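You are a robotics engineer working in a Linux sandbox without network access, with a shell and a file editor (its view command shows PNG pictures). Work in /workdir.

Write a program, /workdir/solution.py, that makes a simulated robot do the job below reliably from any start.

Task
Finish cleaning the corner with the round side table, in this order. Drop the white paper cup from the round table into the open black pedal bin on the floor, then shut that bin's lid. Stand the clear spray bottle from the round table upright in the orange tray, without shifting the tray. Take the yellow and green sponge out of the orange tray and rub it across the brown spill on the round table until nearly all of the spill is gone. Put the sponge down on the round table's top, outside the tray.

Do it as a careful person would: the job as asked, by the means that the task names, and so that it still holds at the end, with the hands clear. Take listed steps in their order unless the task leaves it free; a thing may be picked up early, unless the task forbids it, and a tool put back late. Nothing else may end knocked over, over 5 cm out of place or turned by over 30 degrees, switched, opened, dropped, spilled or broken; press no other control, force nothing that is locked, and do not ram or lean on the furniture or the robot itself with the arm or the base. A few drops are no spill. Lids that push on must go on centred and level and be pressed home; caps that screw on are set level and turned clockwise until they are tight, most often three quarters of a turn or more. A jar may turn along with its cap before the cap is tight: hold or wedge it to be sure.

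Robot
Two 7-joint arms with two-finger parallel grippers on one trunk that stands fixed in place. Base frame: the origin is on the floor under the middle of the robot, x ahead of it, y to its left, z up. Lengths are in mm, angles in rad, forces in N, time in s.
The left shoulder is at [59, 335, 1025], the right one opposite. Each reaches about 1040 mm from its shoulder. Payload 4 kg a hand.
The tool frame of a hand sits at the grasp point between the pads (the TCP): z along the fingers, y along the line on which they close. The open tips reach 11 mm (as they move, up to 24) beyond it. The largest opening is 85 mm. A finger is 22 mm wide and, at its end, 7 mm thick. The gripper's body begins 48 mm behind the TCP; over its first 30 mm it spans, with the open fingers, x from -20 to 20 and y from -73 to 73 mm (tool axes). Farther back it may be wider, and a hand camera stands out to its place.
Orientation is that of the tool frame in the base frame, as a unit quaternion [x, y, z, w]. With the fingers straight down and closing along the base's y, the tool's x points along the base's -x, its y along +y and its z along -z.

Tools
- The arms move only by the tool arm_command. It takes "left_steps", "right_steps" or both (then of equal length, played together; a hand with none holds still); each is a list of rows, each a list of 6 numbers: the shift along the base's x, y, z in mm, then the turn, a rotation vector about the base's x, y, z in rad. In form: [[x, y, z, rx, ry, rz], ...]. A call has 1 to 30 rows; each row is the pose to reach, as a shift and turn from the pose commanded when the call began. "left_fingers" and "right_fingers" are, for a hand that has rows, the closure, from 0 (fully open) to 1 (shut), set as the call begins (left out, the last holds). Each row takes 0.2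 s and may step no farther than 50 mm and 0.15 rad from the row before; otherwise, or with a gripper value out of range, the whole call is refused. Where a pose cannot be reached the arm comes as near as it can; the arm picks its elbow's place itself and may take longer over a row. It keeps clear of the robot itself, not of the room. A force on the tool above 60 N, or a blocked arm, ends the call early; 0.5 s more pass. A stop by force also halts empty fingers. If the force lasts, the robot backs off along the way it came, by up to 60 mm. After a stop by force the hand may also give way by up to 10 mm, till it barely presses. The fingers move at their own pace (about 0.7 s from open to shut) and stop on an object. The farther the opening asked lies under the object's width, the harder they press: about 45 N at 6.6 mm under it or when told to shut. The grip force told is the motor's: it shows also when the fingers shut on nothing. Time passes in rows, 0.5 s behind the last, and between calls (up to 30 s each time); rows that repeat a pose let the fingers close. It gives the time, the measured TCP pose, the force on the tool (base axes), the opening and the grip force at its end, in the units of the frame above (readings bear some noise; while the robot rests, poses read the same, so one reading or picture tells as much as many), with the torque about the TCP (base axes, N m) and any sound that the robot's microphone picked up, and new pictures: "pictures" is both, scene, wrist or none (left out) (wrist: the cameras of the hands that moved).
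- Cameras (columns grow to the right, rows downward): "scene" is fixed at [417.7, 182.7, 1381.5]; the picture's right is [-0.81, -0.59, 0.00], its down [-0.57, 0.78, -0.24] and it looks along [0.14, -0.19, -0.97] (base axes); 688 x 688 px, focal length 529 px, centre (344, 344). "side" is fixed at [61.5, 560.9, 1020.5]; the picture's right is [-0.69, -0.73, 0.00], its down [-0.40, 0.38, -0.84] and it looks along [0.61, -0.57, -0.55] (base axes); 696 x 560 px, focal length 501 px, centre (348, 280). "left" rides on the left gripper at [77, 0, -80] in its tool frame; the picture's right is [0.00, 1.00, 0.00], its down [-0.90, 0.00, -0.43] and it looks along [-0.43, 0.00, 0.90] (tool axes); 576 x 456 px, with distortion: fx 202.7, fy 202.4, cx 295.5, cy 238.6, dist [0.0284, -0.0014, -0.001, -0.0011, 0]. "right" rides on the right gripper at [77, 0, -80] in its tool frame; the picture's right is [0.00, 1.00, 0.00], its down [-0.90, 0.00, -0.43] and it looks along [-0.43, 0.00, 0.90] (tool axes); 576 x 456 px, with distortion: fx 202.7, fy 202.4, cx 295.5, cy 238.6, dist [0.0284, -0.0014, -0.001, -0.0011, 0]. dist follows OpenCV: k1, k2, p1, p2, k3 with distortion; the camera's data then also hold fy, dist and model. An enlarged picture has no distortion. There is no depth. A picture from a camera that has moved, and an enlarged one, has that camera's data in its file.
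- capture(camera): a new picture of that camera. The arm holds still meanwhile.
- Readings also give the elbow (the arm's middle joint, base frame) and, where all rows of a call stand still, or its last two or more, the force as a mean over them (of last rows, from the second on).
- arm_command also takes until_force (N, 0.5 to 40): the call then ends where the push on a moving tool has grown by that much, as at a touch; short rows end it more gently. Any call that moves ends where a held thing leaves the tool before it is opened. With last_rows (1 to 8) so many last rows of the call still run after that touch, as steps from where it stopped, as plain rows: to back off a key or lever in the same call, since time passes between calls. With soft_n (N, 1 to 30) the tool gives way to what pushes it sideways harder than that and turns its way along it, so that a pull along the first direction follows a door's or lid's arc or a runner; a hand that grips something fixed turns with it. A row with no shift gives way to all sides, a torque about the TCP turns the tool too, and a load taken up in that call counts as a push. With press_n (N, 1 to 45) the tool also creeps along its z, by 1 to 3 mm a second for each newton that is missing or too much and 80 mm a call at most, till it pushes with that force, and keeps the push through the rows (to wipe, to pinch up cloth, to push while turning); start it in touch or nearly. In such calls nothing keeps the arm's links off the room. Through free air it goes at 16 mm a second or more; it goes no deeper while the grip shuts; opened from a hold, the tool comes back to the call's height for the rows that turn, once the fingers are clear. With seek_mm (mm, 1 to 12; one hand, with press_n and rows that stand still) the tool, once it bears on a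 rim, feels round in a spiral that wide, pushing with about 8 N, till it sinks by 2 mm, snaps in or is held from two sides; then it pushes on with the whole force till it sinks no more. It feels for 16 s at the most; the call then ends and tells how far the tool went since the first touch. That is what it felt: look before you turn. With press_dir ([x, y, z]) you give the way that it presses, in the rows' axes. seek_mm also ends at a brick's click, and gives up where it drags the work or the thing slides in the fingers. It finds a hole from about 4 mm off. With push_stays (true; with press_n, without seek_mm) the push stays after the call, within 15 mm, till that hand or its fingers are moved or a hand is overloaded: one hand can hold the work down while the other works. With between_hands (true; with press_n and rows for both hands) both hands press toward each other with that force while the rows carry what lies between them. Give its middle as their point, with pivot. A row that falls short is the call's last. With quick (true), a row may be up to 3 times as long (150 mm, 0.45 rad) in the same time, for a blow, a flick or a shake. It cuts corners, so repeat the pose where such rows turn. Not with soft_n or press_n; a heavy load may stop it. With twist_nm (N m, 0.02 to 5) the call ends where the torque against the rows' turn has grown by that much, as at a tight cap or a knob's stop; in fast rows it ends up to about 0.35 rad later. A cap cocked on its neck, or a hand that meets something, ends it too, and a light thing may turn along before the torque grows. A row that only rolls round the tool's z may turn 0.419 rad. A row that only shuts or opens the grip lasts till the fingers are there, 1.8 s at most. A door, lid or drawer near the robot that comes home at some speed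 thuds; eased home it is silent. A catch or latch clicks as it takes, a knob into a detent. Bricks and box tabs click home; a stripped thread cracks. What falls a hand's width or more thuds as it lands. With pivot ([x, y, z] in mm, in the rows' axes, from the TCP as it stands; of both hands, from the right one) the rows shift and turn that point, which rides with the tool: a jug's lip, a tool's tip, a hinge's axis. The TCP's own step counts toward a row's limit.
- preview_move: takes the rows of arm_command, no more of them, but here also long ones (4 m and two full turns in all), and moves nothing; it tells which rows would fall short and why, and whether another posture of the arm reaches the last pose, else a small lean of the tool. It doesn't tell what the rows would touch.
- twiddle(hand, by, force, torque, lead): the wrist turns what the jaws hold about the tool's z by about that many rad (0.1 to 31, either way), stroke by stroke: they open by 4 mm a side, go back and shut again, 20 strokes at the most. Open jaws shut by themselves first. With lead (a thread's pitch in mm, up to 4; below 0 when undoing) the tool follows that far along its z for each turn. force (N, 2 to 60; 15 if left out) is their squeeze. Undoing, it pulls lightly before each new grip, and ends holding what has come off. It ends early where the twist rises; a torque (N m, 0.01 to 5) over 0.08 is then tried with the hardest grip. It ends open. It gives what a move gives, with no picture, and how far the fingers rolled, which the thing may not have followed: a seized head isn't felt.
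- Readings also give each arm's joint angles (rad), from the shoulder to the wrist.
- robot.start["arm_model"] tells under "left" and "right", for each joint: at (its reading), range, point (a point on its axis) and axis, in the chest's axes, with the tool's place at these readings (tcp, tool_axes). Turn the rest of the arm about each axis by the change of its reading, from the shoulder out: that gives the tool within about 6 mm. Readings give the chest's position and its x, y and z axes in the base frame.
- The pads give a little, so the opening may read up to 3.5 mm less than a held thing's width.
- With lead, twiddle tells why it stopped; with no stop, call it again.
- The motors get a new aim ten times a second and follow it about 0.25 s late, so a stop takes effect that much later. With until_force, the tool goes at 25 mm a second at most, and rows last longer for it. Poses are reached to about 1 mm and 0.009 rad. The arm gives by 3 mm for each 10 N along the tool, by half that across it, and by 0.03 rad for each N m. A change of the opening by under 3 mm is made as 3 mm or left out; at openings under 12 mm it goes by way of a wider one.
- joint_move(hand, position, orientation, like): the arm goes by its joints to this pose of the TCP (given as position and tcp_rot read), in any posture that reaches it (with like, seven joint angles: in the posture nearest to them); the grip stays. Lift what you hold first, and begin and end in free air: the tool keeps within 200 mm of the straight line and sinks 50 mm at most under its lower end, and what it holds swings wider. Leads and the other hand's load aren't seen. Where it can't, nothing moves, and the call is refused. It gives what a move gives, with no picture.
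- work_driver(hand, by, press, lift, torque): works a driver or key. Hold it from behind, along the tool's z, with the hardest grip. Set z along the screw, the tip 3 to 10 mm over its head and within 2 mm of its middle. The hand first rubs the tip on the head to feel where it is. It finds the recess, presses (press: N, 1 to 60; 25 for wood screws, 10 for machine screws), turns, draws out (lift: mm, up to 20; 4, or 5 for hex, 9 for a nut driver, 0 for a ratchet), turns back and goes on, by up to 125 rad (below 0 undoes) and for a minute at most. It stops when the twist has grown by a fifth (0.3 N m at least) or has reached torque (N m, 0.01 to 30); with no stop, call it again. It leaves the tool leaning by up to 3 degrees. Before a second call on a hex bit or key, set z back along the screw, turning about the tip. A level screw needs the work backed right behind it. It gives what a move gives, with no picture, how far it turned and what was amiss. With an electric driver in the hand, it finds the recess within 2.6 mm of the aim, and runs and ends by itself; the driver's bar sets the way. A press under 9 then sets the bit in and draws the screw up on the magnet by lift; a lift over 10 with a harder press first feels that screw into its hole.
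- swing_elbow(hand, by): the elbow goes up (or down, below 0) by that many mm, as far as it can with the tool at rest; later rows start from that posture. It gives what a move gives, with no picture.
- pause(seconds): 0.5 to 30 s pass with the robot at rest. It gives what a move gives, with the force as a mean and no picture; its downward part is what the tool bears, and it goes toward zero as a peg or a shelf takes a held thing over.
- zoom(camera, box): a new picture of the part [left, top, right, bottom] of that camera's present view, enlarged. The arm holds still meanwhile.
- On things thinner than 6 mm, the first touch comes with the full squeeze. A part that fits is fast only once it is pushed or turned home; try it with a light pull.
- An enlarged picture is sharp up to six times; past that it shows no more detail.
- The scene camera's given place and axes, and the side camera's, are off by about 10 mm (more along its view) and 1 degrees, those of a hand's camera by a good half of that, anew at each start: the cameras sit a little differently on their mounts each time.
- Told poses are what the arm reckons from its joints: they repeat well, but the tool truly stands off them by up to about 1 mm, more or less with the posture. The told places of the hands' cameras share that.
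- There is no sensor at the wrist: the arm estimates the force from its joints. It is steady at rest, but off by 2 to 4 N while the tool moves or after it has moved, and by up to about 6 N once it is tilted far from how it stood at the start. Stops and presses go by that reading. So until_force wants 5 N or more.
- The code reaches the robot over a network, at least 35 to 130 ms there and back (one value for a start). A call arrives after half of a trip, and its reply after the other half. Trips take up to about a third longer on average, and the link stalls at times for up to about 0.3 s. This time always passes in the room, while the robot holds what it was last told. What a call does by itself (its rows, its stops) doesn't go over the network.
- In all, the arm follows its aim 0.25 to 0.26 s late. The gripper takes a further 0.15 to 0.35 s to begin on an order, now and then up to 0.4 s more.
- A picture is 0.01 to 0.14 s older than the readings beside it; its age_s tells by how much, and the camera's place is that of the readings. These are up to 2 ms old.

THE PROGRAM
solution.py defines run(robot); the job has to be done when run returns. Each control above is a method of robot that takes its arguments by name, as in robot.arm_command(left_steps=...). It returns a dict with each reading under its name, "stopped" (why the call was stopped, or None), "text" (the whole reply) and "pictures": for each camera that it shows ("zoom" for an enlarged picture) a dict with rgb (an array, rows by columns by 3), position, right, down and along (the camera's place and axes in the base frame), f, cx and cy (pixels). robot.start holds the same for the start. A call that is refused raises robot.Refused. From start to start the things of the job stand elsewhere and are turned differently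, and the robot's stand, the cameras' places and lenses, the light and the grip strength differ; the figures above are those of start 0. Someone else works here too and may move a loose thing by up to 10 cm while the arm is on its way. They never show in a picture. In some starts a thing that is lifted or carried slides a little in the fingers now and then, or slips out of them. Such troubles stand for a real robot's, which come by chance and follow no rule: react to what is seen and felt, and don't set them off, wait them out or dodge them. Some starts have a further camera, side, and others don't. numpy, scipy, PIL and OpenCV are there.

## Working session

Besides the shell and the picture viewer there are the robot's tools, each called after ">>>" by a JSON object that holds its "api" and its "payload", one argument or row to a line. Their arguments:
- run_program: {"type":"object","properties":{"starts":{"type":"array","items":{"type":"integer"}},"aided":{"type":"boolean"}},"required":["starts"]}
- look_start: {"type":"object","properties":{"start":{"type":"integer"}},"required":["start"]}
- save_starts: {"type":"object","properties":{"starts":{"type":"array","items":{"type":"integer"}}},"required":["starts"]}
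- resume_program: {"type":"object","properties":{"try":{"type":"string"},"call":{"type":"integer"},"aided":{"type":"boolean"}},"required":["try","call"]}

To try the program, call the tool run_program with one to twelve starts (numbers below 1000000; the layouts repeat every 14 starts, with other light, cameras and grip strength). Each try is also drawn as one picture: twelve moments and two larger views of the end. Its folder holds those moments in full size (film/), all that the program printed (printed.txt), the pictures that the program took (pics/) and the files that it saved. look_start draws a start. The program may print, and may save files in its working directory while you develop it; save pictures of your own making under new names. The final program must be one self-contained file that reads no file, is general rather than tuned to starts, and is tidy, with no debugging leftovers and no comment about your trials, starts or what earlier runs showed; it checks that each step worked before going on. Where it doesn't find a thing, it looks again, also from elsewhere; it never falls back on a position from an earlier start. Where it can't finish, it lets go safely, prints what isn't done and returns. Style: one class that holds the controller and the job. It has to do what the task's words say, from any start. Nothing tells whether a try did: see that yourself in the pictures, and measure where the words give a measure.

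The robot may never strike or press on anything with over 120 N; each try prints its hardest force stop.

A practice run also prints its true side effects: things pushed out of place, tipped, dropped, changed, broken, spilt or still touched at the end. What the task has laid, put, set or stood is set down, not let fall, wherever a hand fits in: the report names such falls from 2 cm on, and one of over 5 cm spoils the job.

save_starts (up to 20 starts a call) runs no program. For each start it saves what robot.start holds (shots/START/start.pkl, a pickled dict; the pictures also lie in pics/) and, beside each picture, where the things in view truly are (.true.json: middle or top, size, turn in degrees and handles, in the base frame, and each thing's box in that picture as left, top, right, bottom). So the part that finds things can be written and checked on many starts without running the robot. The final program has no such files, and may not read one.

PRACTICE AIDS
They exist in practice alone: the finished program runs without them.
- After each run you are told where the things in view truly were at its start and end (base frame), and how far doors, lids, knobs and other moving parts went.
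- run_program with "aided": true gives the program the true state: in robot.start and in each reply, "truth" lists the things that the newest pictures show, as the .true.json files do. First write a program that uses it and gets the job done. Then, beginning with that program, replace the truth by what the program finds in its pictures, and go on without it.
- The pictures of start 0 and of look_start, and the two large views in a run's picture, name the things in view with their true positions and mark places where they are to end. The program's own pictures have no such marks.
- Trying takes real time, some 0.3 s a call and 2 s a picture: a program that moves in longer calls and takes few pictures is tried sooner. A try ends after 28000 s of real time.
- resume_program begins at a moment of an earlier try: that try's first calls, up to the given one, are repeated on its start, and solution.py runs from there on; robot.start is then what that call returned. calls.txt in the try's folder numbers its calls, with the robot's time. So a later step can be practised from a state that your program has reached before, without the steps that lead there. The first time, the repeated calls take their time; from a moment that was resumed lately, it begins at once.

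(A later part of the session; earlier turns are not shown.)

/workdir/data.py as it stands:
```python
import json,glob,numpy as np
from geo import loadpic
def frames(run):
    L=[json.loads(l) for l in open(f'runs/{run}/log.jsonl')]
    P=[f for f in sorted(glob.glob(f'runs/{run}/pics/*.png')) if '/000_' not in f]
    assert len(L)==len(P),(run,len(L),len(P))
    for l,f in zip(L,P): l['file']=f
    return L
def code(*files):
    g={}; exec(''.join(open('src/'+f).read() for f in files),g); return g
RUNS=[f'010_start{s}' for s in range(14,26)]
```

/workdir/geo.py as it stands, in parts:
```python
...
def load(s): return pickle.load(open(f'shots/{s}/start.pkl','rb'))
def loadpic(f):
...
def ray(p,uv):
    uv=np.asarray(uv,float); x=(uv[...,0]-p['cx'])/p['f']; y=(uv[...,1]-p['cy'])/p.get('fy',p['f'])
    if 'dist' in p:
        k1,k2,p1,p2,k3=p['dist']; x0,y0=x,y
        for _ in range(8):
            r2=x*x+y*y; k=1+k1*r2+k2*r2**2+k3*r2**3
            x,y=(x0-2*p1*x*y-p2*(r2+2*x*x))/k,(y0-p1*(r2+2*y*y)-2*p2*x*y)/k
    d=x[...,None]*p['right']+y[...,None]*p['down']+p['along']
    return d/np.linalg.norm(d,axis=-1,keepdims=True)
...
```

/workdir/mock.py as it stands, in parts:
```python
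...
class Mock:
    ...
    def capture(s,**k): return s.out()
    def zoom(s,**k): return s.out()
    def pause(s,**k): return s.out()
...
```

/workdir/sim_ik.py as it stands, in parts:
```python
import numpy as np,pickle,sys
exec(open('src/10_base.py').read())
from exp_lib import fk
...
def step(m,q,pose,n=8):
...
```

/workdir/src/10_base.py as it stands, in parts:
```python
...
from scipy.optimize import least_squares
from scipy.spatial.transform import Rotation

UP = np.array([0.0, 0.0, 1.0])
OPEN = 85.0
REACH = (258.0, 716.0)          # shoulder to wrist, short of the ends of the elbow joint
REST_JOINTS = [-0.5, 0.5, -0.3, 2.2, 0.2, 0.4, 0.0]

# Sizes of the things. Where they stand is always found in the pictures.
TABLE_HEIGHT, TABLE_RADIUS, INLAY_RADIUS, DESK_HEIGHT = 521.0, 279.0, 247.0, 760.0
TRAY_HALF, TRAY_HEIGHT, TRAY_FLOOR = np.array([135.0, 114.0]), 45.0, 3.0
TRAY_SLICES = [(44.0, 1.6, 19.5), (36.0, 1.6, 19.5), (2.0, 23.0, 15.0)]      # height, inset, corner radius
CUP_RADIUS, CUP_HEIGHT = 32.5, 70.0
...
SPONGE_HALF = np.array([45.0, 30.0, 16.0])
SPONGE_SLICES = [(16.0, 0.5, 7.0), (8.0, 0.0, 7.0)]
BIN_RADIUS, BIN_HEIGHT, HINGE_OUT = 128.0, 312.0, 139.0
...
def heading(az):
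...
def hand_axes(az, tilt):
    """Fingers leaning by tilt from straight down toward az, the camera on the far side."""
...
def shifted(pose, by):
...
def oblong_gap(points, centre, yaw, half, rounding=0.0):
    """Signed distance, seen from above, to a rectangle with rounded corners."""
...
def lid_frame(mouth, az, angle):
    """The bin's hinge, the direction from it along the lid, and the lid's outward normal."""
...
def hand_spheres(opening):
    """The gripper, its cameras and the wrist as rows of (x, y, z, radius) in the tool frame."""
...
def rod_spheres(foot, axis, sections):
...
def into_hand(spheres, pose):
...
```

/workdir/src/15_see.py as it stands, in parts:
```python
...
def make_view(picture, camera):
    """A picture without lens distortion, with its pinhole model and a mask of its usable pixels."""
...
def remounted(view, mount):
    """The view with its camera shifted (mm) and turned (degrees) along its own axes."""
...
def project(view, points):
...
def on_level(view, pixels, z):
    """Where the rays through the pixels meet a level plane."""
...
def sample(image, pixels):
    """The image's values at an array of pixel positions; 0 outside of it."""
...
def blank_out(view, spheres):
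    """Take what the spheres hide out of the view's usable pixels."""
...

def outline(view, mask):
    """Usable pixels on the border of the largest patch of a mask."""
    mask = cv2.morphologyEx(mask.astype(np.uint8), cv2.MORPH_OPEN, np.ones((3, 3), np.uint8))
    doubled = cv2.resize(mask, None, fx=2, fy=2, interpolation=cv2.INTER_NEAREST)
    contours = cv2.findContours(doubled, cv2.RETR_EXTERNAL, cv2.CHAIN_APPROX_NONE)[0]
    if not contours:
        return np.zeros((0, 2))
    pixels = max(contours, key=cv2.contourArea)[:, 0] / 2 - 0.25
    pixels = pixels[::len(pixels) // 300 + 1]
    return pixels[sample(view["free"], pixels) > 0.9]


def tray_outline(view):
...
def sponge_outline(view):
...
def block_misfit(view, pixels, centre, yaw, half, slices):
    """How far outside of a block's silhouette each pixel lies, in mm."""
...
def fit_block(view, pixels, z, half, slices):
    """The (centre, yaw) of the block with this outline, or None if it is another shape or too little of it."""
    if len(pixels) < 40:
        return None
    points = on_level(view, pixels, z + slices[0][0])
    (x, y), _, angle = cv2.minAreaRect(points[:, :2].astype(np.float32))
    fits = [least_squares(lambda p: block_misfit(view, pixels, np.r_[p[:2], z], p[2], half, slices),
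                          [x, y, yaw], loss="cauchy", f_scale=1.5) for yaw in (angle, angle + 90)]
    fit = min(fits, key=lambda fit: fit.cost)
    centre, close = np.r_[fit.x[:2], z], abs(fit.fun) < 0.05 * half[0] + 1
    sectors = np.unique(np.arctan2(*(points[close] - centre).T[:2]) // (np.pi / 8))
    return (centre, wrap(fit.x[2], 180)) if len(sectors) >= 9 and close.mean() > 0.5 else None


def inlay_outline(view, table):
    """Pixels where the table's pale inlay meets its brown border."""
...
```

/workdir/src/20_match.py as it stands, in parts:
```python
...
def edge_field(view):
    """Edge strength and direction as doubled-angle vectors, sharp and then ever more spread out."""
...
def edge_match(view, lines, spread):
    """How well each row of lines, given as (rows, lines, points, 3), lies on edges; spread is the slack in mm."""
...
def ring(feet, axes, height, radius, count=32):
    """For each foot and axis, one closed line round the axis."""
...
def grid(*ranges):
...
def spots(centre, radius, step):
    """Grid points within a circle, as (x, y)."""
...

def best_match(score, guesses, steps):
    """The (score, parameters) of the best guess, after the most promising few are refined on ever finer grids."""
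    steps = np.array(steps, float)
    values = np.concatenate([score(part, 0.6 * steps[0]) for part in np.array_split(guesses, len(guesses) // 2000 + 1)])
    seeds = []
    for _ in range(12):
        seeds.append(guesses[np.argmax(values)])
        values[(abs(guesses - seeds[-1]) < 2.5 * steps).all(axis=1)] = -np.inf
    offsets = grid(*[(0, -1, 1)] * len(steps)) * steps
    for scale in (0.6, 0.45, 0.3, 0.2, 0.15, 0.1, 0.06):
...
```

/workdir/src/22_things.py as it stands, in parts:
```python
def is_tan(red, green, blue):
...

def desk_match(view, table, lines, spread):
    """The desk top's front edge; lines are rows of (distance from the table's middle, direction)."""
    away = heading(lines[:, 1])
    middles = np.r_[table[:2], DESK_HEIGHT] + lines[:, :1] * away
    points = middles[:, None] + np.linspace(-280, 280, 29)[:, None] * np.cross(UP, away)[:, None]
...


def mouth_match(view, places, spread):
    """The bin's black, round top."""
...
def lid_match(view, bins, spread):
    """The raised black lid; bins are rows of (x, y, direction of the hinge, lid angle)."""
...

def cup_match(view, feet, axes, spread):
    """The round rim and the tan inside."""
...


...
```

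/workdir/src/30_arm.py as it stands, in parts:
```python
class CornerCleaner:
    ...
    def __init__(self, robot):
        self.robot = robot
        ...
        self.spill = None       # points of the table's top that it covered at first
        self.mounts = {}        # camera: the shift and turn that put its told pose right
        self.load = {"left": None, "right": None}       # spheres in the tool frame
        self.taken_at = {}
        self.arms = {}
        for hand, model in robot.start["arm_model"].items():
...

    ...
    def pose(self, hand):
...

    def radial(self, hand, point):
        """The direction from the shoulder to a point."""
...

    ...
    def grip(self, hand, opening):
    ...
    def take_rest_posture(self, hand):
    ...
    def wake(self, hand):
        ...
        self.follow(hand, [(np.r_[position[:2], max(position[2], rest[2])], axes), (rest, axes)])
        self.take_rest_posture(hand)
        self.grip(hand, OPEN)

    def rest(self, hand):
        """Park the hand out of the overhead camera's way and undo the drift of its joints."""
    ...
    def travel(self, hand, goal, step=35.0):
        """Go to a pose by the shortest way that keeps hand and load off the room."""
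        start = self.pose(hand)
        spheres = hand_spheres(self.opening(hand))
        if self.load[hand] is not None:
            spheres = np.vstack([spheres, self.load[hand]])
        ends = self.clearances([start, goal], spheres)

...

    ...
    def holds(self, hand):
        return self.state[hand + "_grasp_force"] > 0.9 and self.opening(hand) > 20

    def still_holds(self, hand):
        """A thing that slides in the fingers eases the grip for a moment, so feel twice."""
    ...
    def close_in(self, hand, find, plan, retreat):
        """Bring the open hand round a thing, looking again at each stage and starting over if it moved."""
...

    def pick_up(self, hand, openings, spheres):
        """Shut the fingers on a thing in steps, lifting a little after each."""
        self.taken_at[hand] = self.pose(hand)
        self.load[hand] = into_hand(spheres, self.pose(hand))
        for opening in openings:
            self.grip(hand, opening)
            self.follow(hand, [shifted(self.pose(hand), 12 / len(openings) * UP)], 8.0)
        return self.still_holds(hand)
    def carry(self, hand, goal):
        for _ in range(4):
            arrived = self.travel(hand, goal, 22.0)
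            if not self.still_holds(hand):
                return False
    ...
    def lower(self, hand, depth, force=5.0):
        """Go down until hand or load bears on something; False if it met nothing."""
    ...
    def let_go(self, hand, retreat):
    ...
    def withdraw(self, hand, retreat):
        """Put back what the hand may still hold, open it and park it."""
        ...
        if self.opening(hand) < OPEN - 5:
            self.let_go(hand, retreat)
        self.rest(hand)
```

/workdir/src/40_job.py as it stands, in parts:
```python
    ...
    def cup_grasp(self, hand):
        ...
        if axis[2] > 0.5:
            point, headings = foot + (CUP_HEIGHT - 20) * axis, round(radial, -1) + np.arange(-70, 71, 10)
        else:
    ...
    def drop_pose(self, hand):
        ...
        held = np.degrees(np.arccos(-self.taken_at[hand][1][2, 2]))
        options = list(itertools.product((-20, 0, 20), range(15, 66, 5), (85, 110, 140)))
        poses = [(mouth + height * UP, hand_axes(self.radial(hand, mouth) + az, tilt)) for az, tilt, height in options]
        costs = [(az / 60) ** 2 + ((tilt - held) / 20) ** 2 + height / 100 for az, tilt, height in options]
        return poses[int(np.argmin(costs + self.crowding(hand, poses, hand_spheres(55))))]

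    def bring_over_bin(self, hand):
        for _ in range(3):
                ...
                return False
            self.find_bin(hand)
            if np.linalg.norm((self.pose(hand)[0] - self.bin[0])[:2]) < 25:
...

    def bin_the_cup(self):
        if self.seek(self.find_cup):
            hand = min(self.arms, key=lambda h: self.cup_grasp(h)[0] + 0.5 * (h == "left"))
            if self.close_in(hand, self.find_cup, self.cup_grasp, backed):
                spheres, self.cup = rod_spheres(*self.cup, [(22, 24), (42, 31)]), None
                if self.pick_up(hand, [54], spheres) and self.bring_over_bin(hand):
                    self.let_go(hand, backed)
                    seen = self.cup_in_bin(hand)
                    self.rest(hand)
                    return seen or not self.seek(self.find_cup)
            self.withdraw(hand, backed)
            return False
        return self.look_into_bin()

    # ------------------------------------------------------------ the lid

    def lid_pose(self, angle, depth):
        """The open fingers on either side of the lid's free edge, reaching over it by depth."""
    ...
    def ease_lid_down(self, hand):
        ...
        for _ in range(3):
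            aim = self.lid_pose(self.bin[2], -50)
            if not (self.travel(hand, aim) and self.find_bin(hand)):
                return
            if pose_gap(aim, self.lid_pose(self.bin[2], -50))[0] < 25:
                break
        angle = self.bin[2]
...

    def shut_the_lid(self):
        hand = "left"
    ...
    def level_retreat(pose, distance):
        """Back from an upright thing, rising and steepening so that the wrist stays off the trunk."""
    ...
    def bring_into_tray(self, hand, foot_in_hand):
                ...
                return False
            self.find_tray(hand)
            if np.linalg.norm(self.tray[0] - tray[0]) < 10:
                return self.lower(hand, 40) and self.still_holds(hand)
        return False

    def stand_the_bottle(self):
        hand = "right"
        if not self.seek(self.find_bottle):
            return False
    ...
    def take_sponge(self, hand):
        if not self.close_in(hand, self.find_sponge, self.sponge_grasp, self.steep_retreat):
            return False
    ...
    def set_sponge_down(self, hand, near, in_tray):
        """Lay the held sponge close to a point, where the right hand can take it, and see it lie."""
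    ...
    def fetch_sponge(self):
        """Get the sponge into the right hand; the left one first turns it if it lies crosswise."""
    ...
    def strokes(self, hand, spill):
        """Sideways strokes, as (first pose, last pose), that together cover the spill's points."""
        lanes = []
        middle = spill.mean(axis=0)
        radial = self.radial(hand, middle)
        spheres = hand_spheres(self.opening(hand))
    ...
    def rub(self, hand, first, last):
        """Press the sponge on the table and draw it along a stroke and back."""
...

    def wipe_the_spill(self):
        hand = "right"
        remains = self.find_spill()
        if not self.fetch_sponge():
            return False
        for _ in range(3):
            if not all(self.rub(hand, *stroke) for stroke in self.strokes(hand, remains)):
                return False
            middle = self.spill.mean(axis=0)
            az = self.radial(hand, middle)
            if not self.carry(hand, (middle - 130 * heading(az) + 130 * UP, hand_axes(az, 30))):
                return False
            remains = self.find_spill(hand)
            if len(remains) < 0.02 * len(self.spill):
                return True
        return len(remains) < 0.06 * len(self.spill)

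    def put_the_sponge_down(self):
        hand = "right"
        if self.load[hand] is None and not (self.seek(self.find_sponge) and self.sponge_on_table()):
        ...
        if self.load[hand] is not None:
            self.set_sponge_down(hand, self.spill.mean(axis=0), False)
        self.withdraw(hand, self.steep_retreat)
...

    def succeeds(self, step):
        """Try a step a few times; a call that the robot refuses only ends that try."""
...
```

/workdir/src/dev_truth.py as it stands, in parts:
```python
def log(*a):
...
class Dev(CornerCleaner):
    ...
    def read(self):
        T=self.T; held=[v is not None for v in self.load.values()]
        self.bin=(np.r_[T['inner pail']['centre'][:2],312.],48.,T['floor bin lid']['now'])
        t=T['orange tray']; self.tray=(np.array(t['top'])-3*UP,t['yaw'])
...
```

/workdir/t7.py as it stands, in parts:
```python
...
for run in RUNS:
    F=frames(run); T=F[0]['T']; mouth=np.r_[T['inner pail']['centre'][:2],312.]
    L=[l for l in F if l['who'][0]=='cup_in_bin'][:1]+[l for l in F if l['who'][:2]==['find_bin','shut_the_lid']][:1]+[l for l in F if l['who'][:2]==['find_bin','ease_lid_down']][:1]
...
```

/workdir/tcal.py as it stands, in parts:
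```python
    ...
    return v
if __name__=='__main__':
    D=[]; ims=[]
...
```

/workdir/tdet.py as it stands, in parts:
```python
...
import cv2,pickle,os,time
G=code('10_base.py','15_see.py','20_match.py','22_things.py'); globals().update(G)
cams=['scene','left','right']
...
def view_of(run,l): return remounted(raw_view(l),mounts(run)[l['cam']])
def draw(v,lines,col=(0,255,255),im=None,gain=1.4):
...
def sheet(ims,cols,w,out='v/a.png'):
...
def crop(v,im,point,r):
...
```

View /workdir/v/a.png

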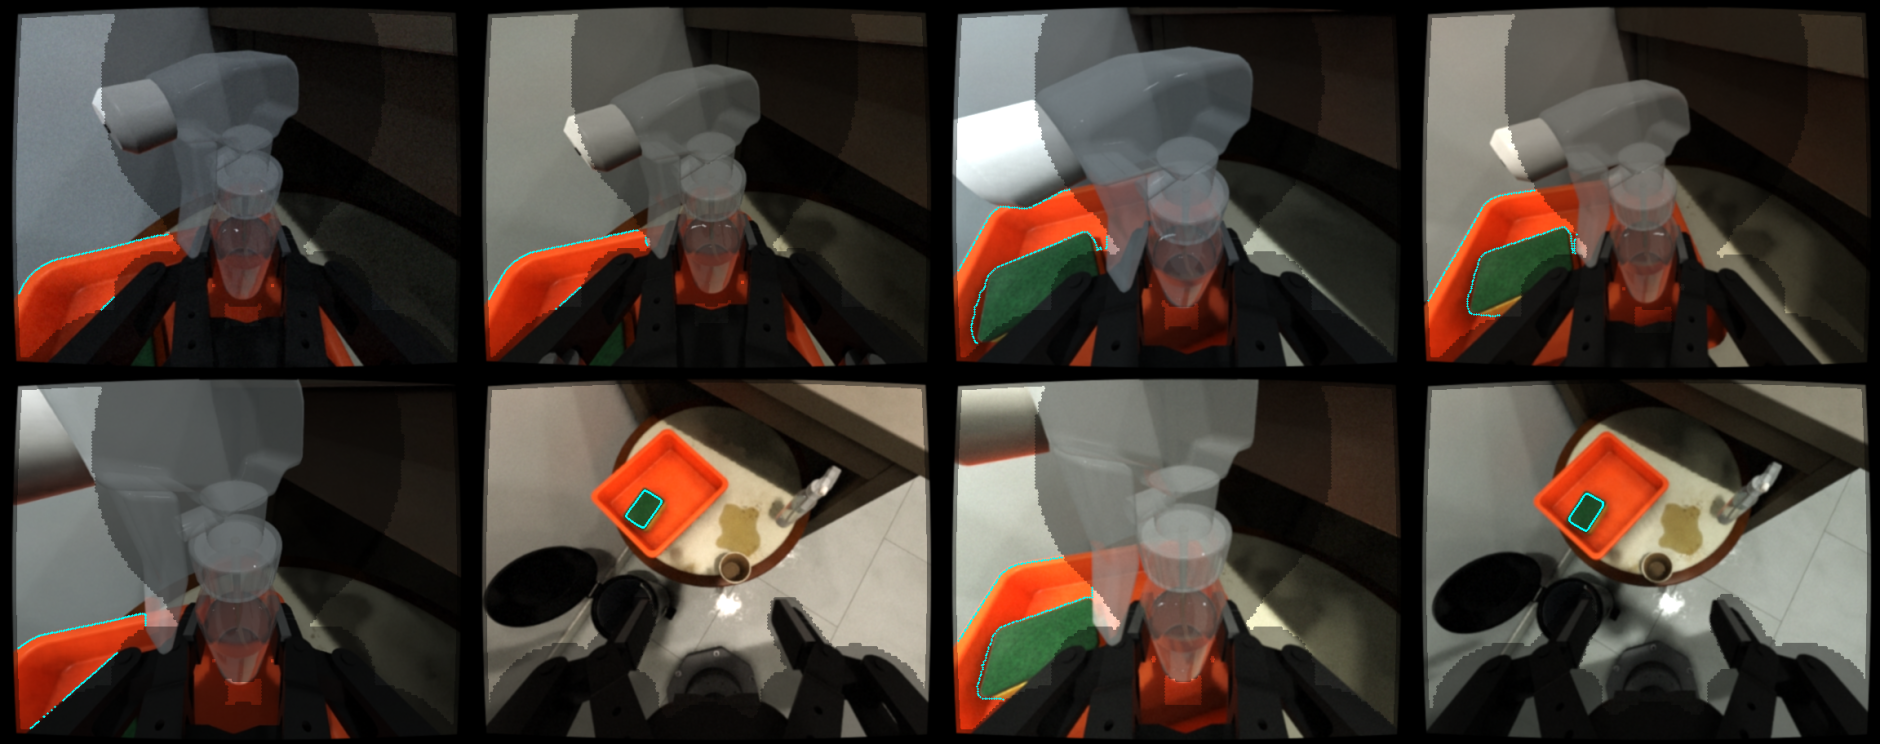

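```bash
cd /workdir; python3 - <<'E'
s=open('src/15_see.py').read()
s=s.replace('''    centre, close = np.r_[fit.x[:2], z], abs(fit.fun) < 0.05 * half[0] + 1
''','''    centre = np.r_[fit.x[:2], z]
    close = abs(fit.fun) < 3 + 1.5 * np.linalg.norm(centre - view["origin"]) / view["f"]
''')
open('src/15_see.py','w').write(s)
s=open('src/10_base.py').read()
s=s.replace('''REST_JOINTS = [-0.5, 0.5, -0.3, 2.2, 0.2, 0.4, 0.0]
''','''REST_JOINTS = [-0.5, 0.5, -0.3, 2.2, 0.2, 0.4, 0.0]
MOUNT_ERRORS = {"scene": [10, 10, 15, 1, 1, 1], "left": [6, 6, 8, 0.6, 0.6, 0.6], "right": [6, 6, 8, 0.6, 0.6, 0.6]}
''')
open('src/10_base.py','w').write(s)
s=open('src/22_things.py').read()
s=s.replace('''def cup_match(''','''def bin_match(view, bins, spread):
    return (mouth_match(view, bins[:, :2], spread) + lid_match(view, bins, spread)) / 2


def cup_match(''')
s+='''

def together(match, views):
    """A score that is the mean of a match over several views."""
    return lambda guesses, spread: np.mean([match(view, guesses, spread) for view in views], axis=0)
'''
s=s.replace('''def desk_match(view, table, lines, spread):
    """The desk top's front edge; lines are rows of (distance from the table's middle, direction)."""
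    away = heading(lines[:, 1])
    middles = np.r_[table[:2], DESK_HEIGHT] + lines[:, :1] * away''','''def desk_match(view, lines, spread, table):
    """The desk top's front edge; lines are rows of (distance from the table's middle, direction)."""
    away = heading(lines[:, 1])
    middles = np.r_[table[:2], DESK_HEIGHT] + lines[:, :1] * away''')
s=s.replace('''def together(match, views):
    """A score that is the mean of a match over several views."""
    return lambda guesses, spread: np.mean([match(view, guesses, spread) for view in views], axis=0)''','''def together(match, views, *known):
    """A score that is the mean of a match over several views."""
    return lambda guesses, spread: np.mean([match(view, guesses, spread, *known) for view in views], axis=0)''')
open('src/22_things.py','w').write(s)
E
cat > src/35_find.py <<'E'

    # ------------------------------------------------------------ looking

    def picture(self, hand, around):
        """A hand camera's picture, or else the overhead one's, enlarged round a point if one is given."""
        if hand or around is None:
            return self.robot.capture(camera=hand or "scene")["pictures"][hand or "scene"]
        whole = make_view(self.robot.start["pictures"]["scene"], "scene")
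        half = 330 * whole["f"] / ((around - whole["origin"]) @ whole["axes"][:, 2])
        size = np.array(whole["free"].shape[::-1])
        middle = np.clip(project(whole, around + 40 * UP), 0, size)
        box = np.clip([middle - half, middle + half], 0, size).astype(int).ravel().tolist()
        return self.robot.zoom(camera="scene", box=box)["pictures"]["zoom"]

    def look(self, hand=None, around=None):
        """A new view, with the hands and what they hold masked out."""
        camera = hand or "scene"
        view = remounted(make_view(self.picture(hand, around), camera), self.mounts[camera])
        for arm in self.arms:
            (position, axes), spheres = self.pose(arm), self.body(arm)
            blank_out(view, np.c_[position + spheres[:, :3] @ axes.T, spheres[:, 3] + 2])
        return view

    def lookouts(self, hand, target):
        """Two poses from which a hand's camera looks down on a point."""
        sides = np.array([-25, 25] if hand == "left" else [25, -25])
        return [(target - 300 * heading(az) + 310 * UP, hand_axes(az, 32)) for az in self.radial(hand, target) + sides]

    def seek(self, find, target=None):
        """Look for a thing from overhead and, failing that, from the free hands in several places."""
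        if find():
            return True
        for hand in self.arms:
            if self.load[hand] is None:
                poses = self.lookouts(hand, self.table if target is None else target)
                found = any(self.travel(hand, pose) and find(hand) for pose in poses)
                self.rest(hand)
                if found:
                    return True
        return find()

    # ------------------------------------------------------------ the furniture

    def find_table(self, hand=None):
        """A first estimate of the tray and of the table round it."""
        view = self.look(hand)
        tray = fit_block(view, tray_outline(view), TABLE_HEIGHT, TRAY_HALF, TRAY_SLICES)
        if tray is None:
            return False
        score, place = best_match(together(table_match, [view]), spots(tray[0], 230, 12), (12, 12))
        if score > 0.25:
            self.tray, self.table = tray, np.r_[place, TABLE_HEIGHT]
        return score > 0.25

    def calibrate(self, views):
        """Fit table, tray and camera mounts so that all views agree; False if they don't."""
        sights = []
        for view in views:
            place = best_match(together(table_match, [view]), spots(self.table, 60, 12), (12, 12))[1]
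            sights.append((view, tray_outline(view)[::3], inlay_outline(view, np.r_[place, TABLE_HEIGHT])[::2]))
        errors = np.array(list(MOUNT_ERRORS.values()))

        def unpack(x):
            return (np.r_[x[:2], TABLE_HEIGHT], (np.r_[x[2:4], TABLE_HEIGHT], x[4]),
                    dict(zip(MOUNT_ERRORS, x[5:].reshape(errors.shape) * errors)))

        def misfits(x):
            table, tray, mounts = unpack(x)
            parts = []
            for told, tray_pixels, inlay_pixels in sights:
                view = remounted(told, mounts[told["camera"]])
                parts += [block_misfit(view, tray_pixels, *tray, TRAY_HALF, TRAY_SLICES),
                          np.linalg.norm(on_level(view, inlay_pixels, TABLE_HEIGHT) - table, axis=1) - INLAY_RADIUS]
            return np.concatenate(parts)

        def residuals(x):
            mm = misfits(x)
            return np.r_[np.sign(mm) * np.sqrt(np.log1p(mm ** 2 / 4.5)), x[5:]]

        first = np.r_[self.table[:2], self.tray[0][:2], self.tray[1], np.zeros(errors.size)]
        fit = least_squares(residuals, first, x_scale=np.r_[[10] * 4, 2, np.ones(errors.size)])
        self.table, self.tray, self.mounts = unpack(fit.x)
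        return np.mean(abs(misfits(fit.x)) < 4) > 0.85

    def survey(self):
        """Look at the table from overhead and from both hands; find the furniture and the cameras' mounts."""
        self.mounts = {camera: np.zeros(6) for camera in MOUNT_ERRORS}
        self.desk = self.bin = None
        if not self.seek(self.find_table, np.array([REACH[1], 0.0, TABLE_HEIGHT])):
            return False
        views = [self.look(around=self.table), self.look()]
        for hand in self.arms:
            views += [self.look(hand) for pose in self.lookouts(hand, self.table) if self.travel(hand, pose)]
            self.rest(hand)
        if not self.calibrate(views):
            return False
        views = [remounted(view, self.mounts[view["camera"]]) for view in views]
        lines = grid(np.arange(-200, 400, 8), np.arange(-100, 101, 2))
        score, (distance, az) = best_match(together(desk_match, views, self.table), lines, (8, 2))
        if score > 0.3:
            self.desk = (np.r_[self.table[:2], DESK_HEIGHT] + distance * heading(az), heading(az))
        return self.place_bin(views[1:]) or self.seek(self.find_bin, self.table / 2 + 260 * UP)

    def place_bin(self, views):
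        """Find the bin and its lid; a lid that was up and is no longer there counts as shut."""
        known = self.bin is not None
        guesses = spots(self.bin[0], 140, 14) if known else spots(self.table, 900, 14)
        score, (x, y) = best_match(together(mouth_match, views), guesses, (14, 14))
        if score < 0.62:
            return False
        directions = self.bin[1] + np.arange(-24, 25, 4) if known else np.arange(0, 360, 4)
        guesses = grid([x], [y], directions, np.arange(82, 111, 4))
        found = best_match(together(bin_match, views), guesses, (10, 10, 4, 4))[1]
        if together(lid_match, views)(found[None], 1.0)[0] > 0.62:
            self.bin = (np.r_[found[:2], BIN_HEIGHT], found[2], found[3])
        elif known and views[0]["camera"] == "scene":
            self.bin = (self.bin[0], self.bin[1], 0.0)
        else:
            return False
        return True

    def find_bin(self, hand=None):
        return self.place_bin([self.look(hand)])

    def find_tray(self, hand=None):
        view = self.look(hand, self.table)
        pixels = tray_outline(view)
        misfit = block_misfit(view, pixels, *self.tray, TRAY_HALF, TRAY_SLICES)
        if np.sum(abs(misfit) < 6) > 20 and np.mean(misfit > 6) < 0.1:
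            return True
        found = fit_block(view, pixels, TABLE_HEIGHT, TRAY_HALF, TRAY_SLICES)
        self.tray = found or self.tray
        return found is not None

    # ------------------------------------------------------------ the loose things

    def support(self, places):
        """The points of the table's top, or of the tray's floor, at these places."""
        return np.c_[places, TABLE_HEIGHT + TRAY_FLOOR * (oblong_gap(places, *self.tray, TRAY_HALF) < 0)]

    def find_standing(self, view, match, last, least):
        """The (foot, axis) of an upright thing anywhere on the table, with a bias to where it last was."""
        def score(places, spread):
            stayed = last is not None and np.linalg.norm(places - last[0][:2], axis=1) < 15
            return match(view, self.support(places), UP, spread) + 0.12 * stayed

        value, place = best_match(score, spots(self.table, TABLE_RADIUS, 6), (6, 6))
        return (self.support(place[None])[0], UP) if value > least else None

    def find_cup(self, hand=None):
        found = self.find_standing(self.look(hand, self.table), cup_match, self.cup, 0.8)
        self.cup = found or self.cup
        return found is not None

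    def find_bottle(self, hand=None):
        found = self.find_standing(self.look(hand, self.table), bottle_match, self.bottle, 0.63)
        self.bottle = found or self.bottle
        return found is not None

    def find_sponge(self, hand=None):
        view = self.look(hand, self.table)
        found = fit_block(view, sponge_outline(view), TABLE_HEIGHT + TRAY_FLOOR / 2 + SPONGE_HALF[2],
                          SPONGE_HALF[:2], SPONGE_SLICES)
        if found is not None:
            self.sponge = (self.support(found[0][None, :2])[0] + SPONGE_HALF[2] * UP, found[1])
        return found is not None

    def cup_in_bin(self, hand=None):
        """Whether a patch of paper shows through the bin's mouth."""
        view = self.look(hand, self.bin[0])
        offsets, shape = level_map(96, 3)
        pixels = project(view, self.bin[0] + offsets)
        red, green, blue = sample(view["rgb"], pixels).T
        inside = (np.linalg.norm(offsets, axis=1) < 96) & (sample(view["free"], pixels) > 0.9)
        paper = inside & ((red > 75) | (is_tan(red, green, blue) & (red > 35)))
        return without_specks(paper.reshape(shape), 5).sum() > 40

    def find_spill(self, hand=None):
        """Note where the spill lies; what of it was left before and can't be seen now stays noted."""
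        view = self.look(hand, self.table)
        offsets, shape = level_map(INLAY_RADIUS, 2.5)
        pixels = project(view, self.table + offsets)
        red, green, blue = sample(view["rgb"], pixels).T + 2
        seen = (np.linalg.norm(offsets, axis=1) < INLAY_RADIUS - 4) & (sample(view["free"], pixels) > 0.9)
        seen &= (red > 0.85 * green) & (red < 1.4 * green) & (green > 15)
        if seen.sum() < 2000:
            return False
        yellow = np.log(green / blue)
        stained = without_specks((seen & (yellow > np.percentile(yellow[seen], 30) + 0.21)).reshape(shape), 3)
        if self.spill is None:
            count, labels, stats, _ = cv2.connectedComponentsWithStats(stained.astype(np.uint8))
            if count < 2 or stats[1:, cv2.CC_STAT_AREA].max() < 300:
                return False
            stained = labels == 1 + np.argmax(stats[1:, cv2.CC_STAT_AREA])
            self.spill = self.remains = self.table + offsets[stained.ravel()]
        else:
            points = self.table + offsets
            near = KDTree(self.spill).query(points, distance_upper_bound=15)[0] < 15
            was_left = KDTree(self.remains).query(points, distance_upper_bound=1)[0] < 1
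            self.remains = points[(stained.ravel() & near) | (was_left & ~seen)]
        return True
E
python3 - <<'E'
s=open('/workdir/src/20_match.py').read()
s=s.replace('''def best_match(''','''def level_map(half, step):
    """The points of a level square round the origin, and the shape of the picture that they make."""
    steps = np.arange(-half, half, step)
    return grid(steps, steps, [0]), (len(steps), len(steps))


def best_match(''')
open('/workdir/src/20_match.py','w').write(s)
s=open('/workdir/src/15_see.py').read()
s=s.replace('''def outline(view, mask):
    """Usable pixels on the border of the largest patch of a mask."""
    mask = cv2.morphologyEx(mask.astype(np.uint8), cv2.MORPH_OPEN, np.ones((3, 3), np.uint8))
    doubled = cv2.resize(mask, None,''','''def without_specks(mask, size):
    return cv2.morphologyEx(mask.astype(np.uint8), cv2.MORPH_OPEN, np.ones((size, size), np.uint8)) > 0


def outline(view, mask):
    """Usable pixels on the border of the largest patch of a mask."""
    doubled = cv2.resize(without_specks(mask, 3).astype(np.uint8), None,''')
open('/workdir/src/15_see.py','w').write(s)
s=open('/workdir/src/10_base.py').read()
s=s.replace("from scipy.spatial.transform","from scipy.spatial import KDTree\nfrom scipy.spatial.transform")
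open('/workdir/src/10_base.py','w').write(s)

s=open('/workdir/src/30_arm.py').read()
s=s.replace('''        self.mounts = {}        #''','''        self.remains = None     # those that it still covers
        self.mounts = {}        #''')
s=s.replace('''        self.taken_at = {}
''','''        self.taken_at = {}      # hand: the pose in which it took its load
        self.gentle = False     # whether the load is held too lightly to be felt
''')
s=s.replace('''    def radial(self, hand, point):''','''    def body(self, hand):
        """The hand and its load as spheres in the tool frame."""
        spheres = hand_spheres(self.opening(hand))
        return spheres if self.load[hand] is None else np.vstack([spheres, self.load[hand]])

    def radial(self, hand, point):''')
s=s.replace('''        start = self.pose(hand)
        spheres = hand_spheres(self.opening(hand))
        if self.load[hand] is not None:
            spheres = np.vstack([spheres, self.load[hand]])
''','''        start, spheres = self.pose(hand), self.body(hand)
''')
s=s.replace('''        return self.state[hand + "_grasp_force"] > 0.9 and self.opening(hand) > 20''','''        return self.gentle or (self.state[hand + "_grasp_force"] > 0.9 and self.opening(hand) > 20)''')
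s=s.replace('''    def pick_up(self, hand, openings, spheres):
        """Shut the fingers on a thing in steps, lifting a little after each."""
        self.taken_at[hand] = self.pose(hand)
        self.load[hand] = into_hand(spheres, self.pose(hand))
        for opening in openings:
            self.grip(hand, opening)
''','''    def pick_up(self, hand, openings, spheres, gentle=False):
        """Shut the fingers on a thing in steps, lifting a little after each."""
        self.taken_at[hand], self.gentle = self.pose(hand), gentle
        self.load[hand] = into_hand(spheres, self.pose(hand))
        for opening in openings:
            self.grip(hand, opening)
            if gentle:
                self.state = self.robot.pause(seconds=1.5)
''')
s=s.replace('''        for _ in range(4):
            arrived = self.travel(hand, goal, 22.0)
''','''        for _ in range(8):
            arrived = self.travel(hand, goal, 35.0 if self.gentle else 22.0)
''')
open('/workdir/src/30_arm.py','w').write(s)

s=open('/workdir/src/40_job.py').read()
s=s.replace("foot + (CUP_HEIGHT - 20) * axis","foot + (CUP_HEIGHT - 13) * axis")
s=s.replace("itertools.product((-20, 0, 20), range(15, 66, 5), (85, 110, 140))","itertools.product((-20, 0, 20), range(25, 66, 5), (85, 110, 140))")
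s=s.replace("poses, hand_spheres(55))","poses, hand_spheres(OPEN))")
a=s.index('    def bin_the_cup'); b=s.index('    # ------------------------------------------------------------ the lid')
s=s[:a]+'''    def bin_the_cup(self):
        if self.seek(self.find_cup):
            hand = min(self.arms, key=lambda h: self.cup_grasp(h)[0] + 0.5 * (h == "left"))
            if self.close_in(hand, self.find_cup, self.cup_grasp, backed):
                spheres, self.cup = rod_spheres(*self.cup, [(22, 24), (42, 31)]), None
                if self.pick_up(hand, [58], spheres, gentle=True) and self.bring_over_bin(hand):
                    self.let_go(hand, backed)
            self.withdraw(hand, backed)
            if self.cup is not None:
                return False
        self.cup = None
        return self.seek(self.cup_in_bin, self.bin[0])

'''+s[b:]
s=s.replace('''            aim = self.lid_pose(self.bin[2], -50)
            if not (self.travel(hand, aim) and self.find_bin(hand)):
                return
''','''            aim = self.lid_pose(self.bin[2], -50)
            if not self.travel(hand, aim):
                return
            self.find_bin(hand)
''')
s=s.replace('''            self.find_tray(hand)
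            if np.linalg.norm(self.tray[0] - tray[0]) < 10:
                return self.lower(hand, 40) and self.still_holds(hand)
''','''            if not (self.find_tray(hand) or self.find_tray()):
                self.carry(hand, shifted(self.level_retreat(place, 200), 80 * UP))
                self.find_tray()
            elif np.linalg.norm(self.tray[0] - tray[0]) < 10:
                return self.lower(hand, 40) and self.still_holds(hand)
''')
a=s.index('    def wipe_the_spill'); b=s.index('    def put_the_sponge_down')
s=s[:a]+'''    def wipe_the_spill(self):
        hand = "right"
        if self.load[hand] is None and not self.seek(self.find_spill):
            return False
        if not self.fetch_sponge():
            return False
        middle = self.spill.mean(axis=0)
        az = self.radial(hand, middle)
        for _ in range(3):
            if not all(self.rub(hand, *stroke) for stroke in self.strokes(hand, self.remains)):
                return False
            if not self.carry(hand, (middle - 175 * heading(az) + 130 * UP, hand_axes(az, 30))):
                return False
            self.find_spill(hand)
            if len(self.remains) < 0.02 * len(self.spill):
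                return True
        return len(self.remains) < 0.06 * len(self.spill)

'''+s[b:]
s=s.replace('''        lanes = []
        middle = spill.mean(axis=0)
''','''        if not len(spill):
            return []
        lanes = []
        middle = spill.mean(axis=0)
''')
s=s.replace("self.set_sponge_down(hand, self.spill.mean(axis=0), False)","self.set_sponge_down(hand, self.table if self.spill is None else self.spill.mean(axis=0), False)")
a=s.index('    def succeeds')
s=s[:a]+'''    def succeeds(self, step, *arguments):
        """Try a step a few times; a call that the robot refuses only ends that try."""
        for _ in range(5):
            try:
                if step(*arguments):
                    return True
            except self.robot.Refused as refusal:
                print("Refused:", refusal)
        return False

    def work(self):
        steps = [(self.bin_the_cup, "dropping the cup into the bin"),
                 (self.shut_the_lid, "shutting the bin's lid"),
                 (self.stand_the_bottle, "standing the bottle in the tray"),
                 (self.wipe_the_spill, "wiping up the spill"),
                 (self.put_the_sponge_down, "putting the sponge down on the table")]
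        ready = all([self.succeeds(self.wake, hand) for hand in self.arms]) and self.succeeds(self.survey)
        undone = [name for step, name in steps if not (ready and self.succeeds(step))]
        for hand in self.arms:
            self.succeeds(self.withdraw, hand, self.steep_retreat)
        print("Not done: " + "; ".join(undone) if undone else "The corner is clean.")
'''
open('/workdir/src/40_job.py','w').write(s)
s=open('/workdir/src/30_arm.py').read()
s=s.replace('''        self.take_rest_posture(hand)
        self.grip(hand, OPEN)
''','''        self.take_rest_posture(hand)
        self.grip(hand, OPEN)
        return np.linalg.norm(self.pose(hand)[0] - rest) < 30
''')
s=s.replace('''            self.let_go(hand, retreat)
        self.rest(hand)''','''            self.let_go(hand, retreat)
        self.rest(hand)
        return True''')
open('/workdir/src/30_arm.py','w').write(s)
E
cat > treplay.py <<'E'
"""replay recorded frames through the real find methods"""
from data import *
import sys,time,pickle
G=code('10_base.py','15_see.py','20_match.py','22_things.py','30_arm.py','35_find.py','40_job.py'); globals().update(G)
from geo import load
class R:
    def __init__(s,n): s.start=load(n)
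class P(CornerCleaner):
    def picture(self,hand,around):
        l=self.queue.pop(0); self.state=l['state']; self.load={h:None if v is None else np.array(v) for h,v in l['load'].items()}; assert l['cam']==(hand or 'scene'); return loadpic(l['file'])
    def travel(self,*a): return True
    def rest(self,h): pass
def setup(run):
    F=frames(run); c=P(R(int(run.split('start')[1]))); c.queue=[F[0],F[1],F[0]]+F[2:6]; ok=c.survey(); return c,F,ok
if __name__=='__main__':
  for run in RUNS:
    t0=time.time(); c,F,ok=setup(run); T=F[0]['T']; table=np.array(T['spot']['top'])+[138,53,0]; mouth=np.r_[T['inner pail']['centre'][:2],312.]
    def edge(b):
        h,a,n=lid_frame(*b); return h+269*a
    true_edge=edge((mouth,48.,98.)); n=heading(48)
    print(run[-2:],ok,round(time.time()-t0,1),'table',(c.table-table)[:2].round(1),'desk',round((c.desk[0]-table)@heading(-45),1),'edge',round((edge(c.bin)-true_edge)@n,1),end=' | ')
    for k,l in enumerate(F[6:],6):
        hand=None if l['cam']=='scene' else l['cam']; c.queue=[l]*3
        if l['who'][0]=='find_bin':
            r=c.find_bin(hand); print(f"bin{l['cam'][0]}:{int(r)} {np.linalg.norm(c.bin[0]-mouth):.0f} {c.bin[2]:.0f} {(edge(c.bin)-true_edge)@n:.0f}",end=' ')
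            if c.bin[2]>30 and l['who'][1]!='bring_over_bin': print('cup',int(c.cup_in_bin(hand)),end=' ')
            if hand is None and l['who'][1]=='shut_the_lid': c.cup=None; print('oncup',int(c.find_cup()),end=' ')
        if l['who'][0]=='find_spill' and (hand or c.spill is None): r=c.find_spill(hand); print('spill',int(r),len(c.remains),end=' ')
        if l['who'][1]=='find_tray': print('tray',int(c.find_tray(hand)),end=' ')
        if l['who'][1] in('find_cup','find_bottle','find_sponge'):
            if not getattr(c,l['who'][1])(hand): print('MISS',k,l['who'][1],end=' ')
        if l['who'][:2]==['see','find_sponge'] and hand is None and c.cup is None and c.find_cup(): print('FALSECUP',k,end=' '); c.cup=None
    c.queue=[F[0]]; c.bin=(c.bin[0],48,98); print('empty',int(c.cup_in_bin()))
E
python3 treplay.py
```

```text
14 True 1.9 table [-0.9  0.2] desk 45.7 edge 5.2 | binr:1 4 96 -14 bins:1 3 101 9 cup 1 oncup 0 binl:1 4 101 9 cup 1 bins:1 4 0 -309 oncup 0 tray 1 spill 1 1934 spill 1 230 empty 0
15 True 1.8 table [-1.1  1. ] desk 45.4 edge -1.5 | binr:1 4 96 -13 bins:1 0 98 -2 cup 1 oncup 0 binl:1 4 100 10 cup 1 bins:1 4 0 -308 oncup 0 tray 1 spill 1 1910 spill 1 320 empty 0
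16 True 1.9 table [ 0.3 -1.5] desk 47.3 edge -2.9 | binr:1 4 96 -15 bins:1 5 100 9 cup 1 oncup 0 binl:1 5 100 7 cup 1 bins:1 5 0 -311 oncup 0 tray 1 spill 1 2447 spill 1 367 empty 0
17 True 1.8 table [ 0.8 -1. ] desk 46.5 edge 4.2 | binr:1 4 96 -15 bins:1 4 100 8 cup 1 oncup 0 binl:1 4 99 3 cup 1 bins:1 4 0 -308 oncup 0 tray 1 spill 1 1981 spill 1 161 empty 0
18 True 2.1 table [ 2.4 -1.2] desk 48.5 edge 6.2 | binr:1 3 96 -13 bins:1 5 97 -3 cup 1 oncup 0 binl:1 2 97 -4 cup 1 bins:1 2 0 -305 oncup 0 tray 1 spill 1 1896 spill 1 244 empty 0
19 True 1.9 table [0.9 1.4] desk 46.1 edge 0.2 | binr:1 3 95 -18 bins:1 3 99 1 cup 1 oncup 0 binl:1 5 100 4 cup 1 bins:1 5 0 -311 oncup 0 tray 1 spill 1 1990 spill 1 198 empty 0
20 True 1.8 table [1.2 1.1] desk 46.9 edge 7.9 | binr:1 2 98 -2 bins:1 1 101 13 cup 1 oncup 0 binl:1 2 100 7 cup 1 bins:1 2 0 -306 oncup 0 tray 1 spill 1 1870 spill 1 135 empty 0
21 True 1.9 table [-1.1  0.1] desk 45.9 edge 3.9 | binr:1 2 95 -17 bins:1 1 96 -7 cup 1 oncup 0 binl:1 2 97 -6 cup 1 bins:1 2 0 -307 oncup 0 tray 1 spill 1 1972 spill 1 259 empty 0
22 True 1.8 table [-1.1 -0.3] desk 45.1 edge -7.1 | MISS 16 find_cup bins:1 5 100 4 cup 0 oncup 0 binl:1 0 96 -7 cup 0 bins:1 0 0 -306 oncup 0 tray 1 spill 1 1936 spill 1 210 empty 0
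23 True 1.7 table [ 0.9 -1.4] desk 46.8 edge 1.5 | binr:1 6 98 -8 bins:1 7 100 3 cup 1 oncup 0 binl:1 4 97 -8 cup 1 bins:1 4 0 -310 oncup 0 tray 1 spill 1 1946 spill 1 253 empty 0
24 True 1.7 table [1.8 0. ] desk 48.1 edge -2.5 | binr:1 2 95 -16 bins:1 5 97 -3 cup 1 oncup 0 binl:1 2 97 -6 cup 1 bins:1 2 0 -308 oncup 0 tray 1 spill 1 1921 spill 1 288 empty 0
25 True 2.0 table [0.1 1.1] desk 45.3 edge 2.4 | binr:1 2 96 -12 bins:1 4 97 -7 cup 1 oncup 0 binl:1 3 97 -7 cup 1 bins:1 3 0 -310 oncup 0 tray 1 spill 1 1966 spill 1 261 empty 0
```

```bash
cd /workdir; cat > t10.py <<'E'
from treplay import *
import tdet
ims=[]
for run in RUNS[:12]:
    c,F,ok=setup(run)
    L=[l for l in F if l['who'][0]=='find_spill']
    for l in (L[0],L[2]):
        hand=None if l['cam']=='scene' else l['cam']; c.queue=[l]*2; c.find_spill(hand); v=c.look(hand); im=tdet.draw(v,[])
        for p in project(v,c.remains): cv2.circle(im,tuple(np.round(p).astype(int)),0,(0,0,255),-1)
        ims.append(tdet.crop(v,im,c.spill.mean(0),170))
tdet.sheet(ims,8,235)
E
python3 t10.py
cat > t11.py <<'E'
from tdet import *
from scipy.optimize import minimize
D=[]
for run in RUNS:
    F=frames(run); T=F[0]['T']; piv=np.array(T['floor bin lid']['pivot']); mouth=np.r_[T['inner pail']['centre'][:2],312.]
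    for k,l in enumerate(F):
        if (k<6 and k!=1 or l['who'][0] in('find_bin','cup_in_bin')) and l['T']['floor bin lid']['now']>90:
            v=view_of(run,l); edge_field(v); del v['rgb']; D.append((v,mouth,piv))
print(len(D),piv-mouth)
def disc(view,mid,n,h0,h1,r0,r1,count=48):
    a,b=ring(mid,n,h0,r0,count),ring(mid,n,h1,r1,count)
    side=((a-(mid+h0*n)[:,None,None])*(view['origin']-a)).sum(-1,keepdims=True)>0
    front=(((view['origin']-mid)*n).sum(-1)>0)[:,None,None,None]
    return np.where(side==front,a,b)
def lid(x,spread):
    out=[]
    for v,mouth,piv in D:
        h,al,n=lid_frame(mouth,48.,98.); out.append(edge_match(v,disc(v,(h+x[4]*al)[None],n[None],*x[:4]),spread)[0])
    return -np.mean(out)
for x0 in ([0,14,130,130,139],[-8,20,131,126,139]):
    x=x0
    for sp in (8,3,1): r=minimize(lid,x,args=(sp,),method='Nelder-Mead',options=dict(initial_simplex=np.vstack([x,x+np.eye(5)*4]),maxfev=150)); x=r.x
    print(x.round(1),r.fun,lid([6,6,128,128,139],1))
def mo(x,spread): return -np.mean([edge_match(v,ring(m[None],UP,x[0],x[1],48),spread)[0] for v,m,p in D])
r=minimize(mo,[0,128],args=(1,),method='Nelder-Mead',options=dict(initial_simplex=[[0,128],[5,128],[0,131]])); print(r.x,r.fun,mo([0,128],1))
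E
python3 t11.py
```

```text
106 [ 93. 103.   0.]
[  1.4  14.4 128.  124.8 139.2] -0.8601935459474283 -0.7266907095836636
[  1.4  14.6 128.2 124.7 139.2] -0.8601874974036984 -0.7266907095836636
[  0.36776412 124.13651687] -0.8618165727745396 -0.7271907511289996
```

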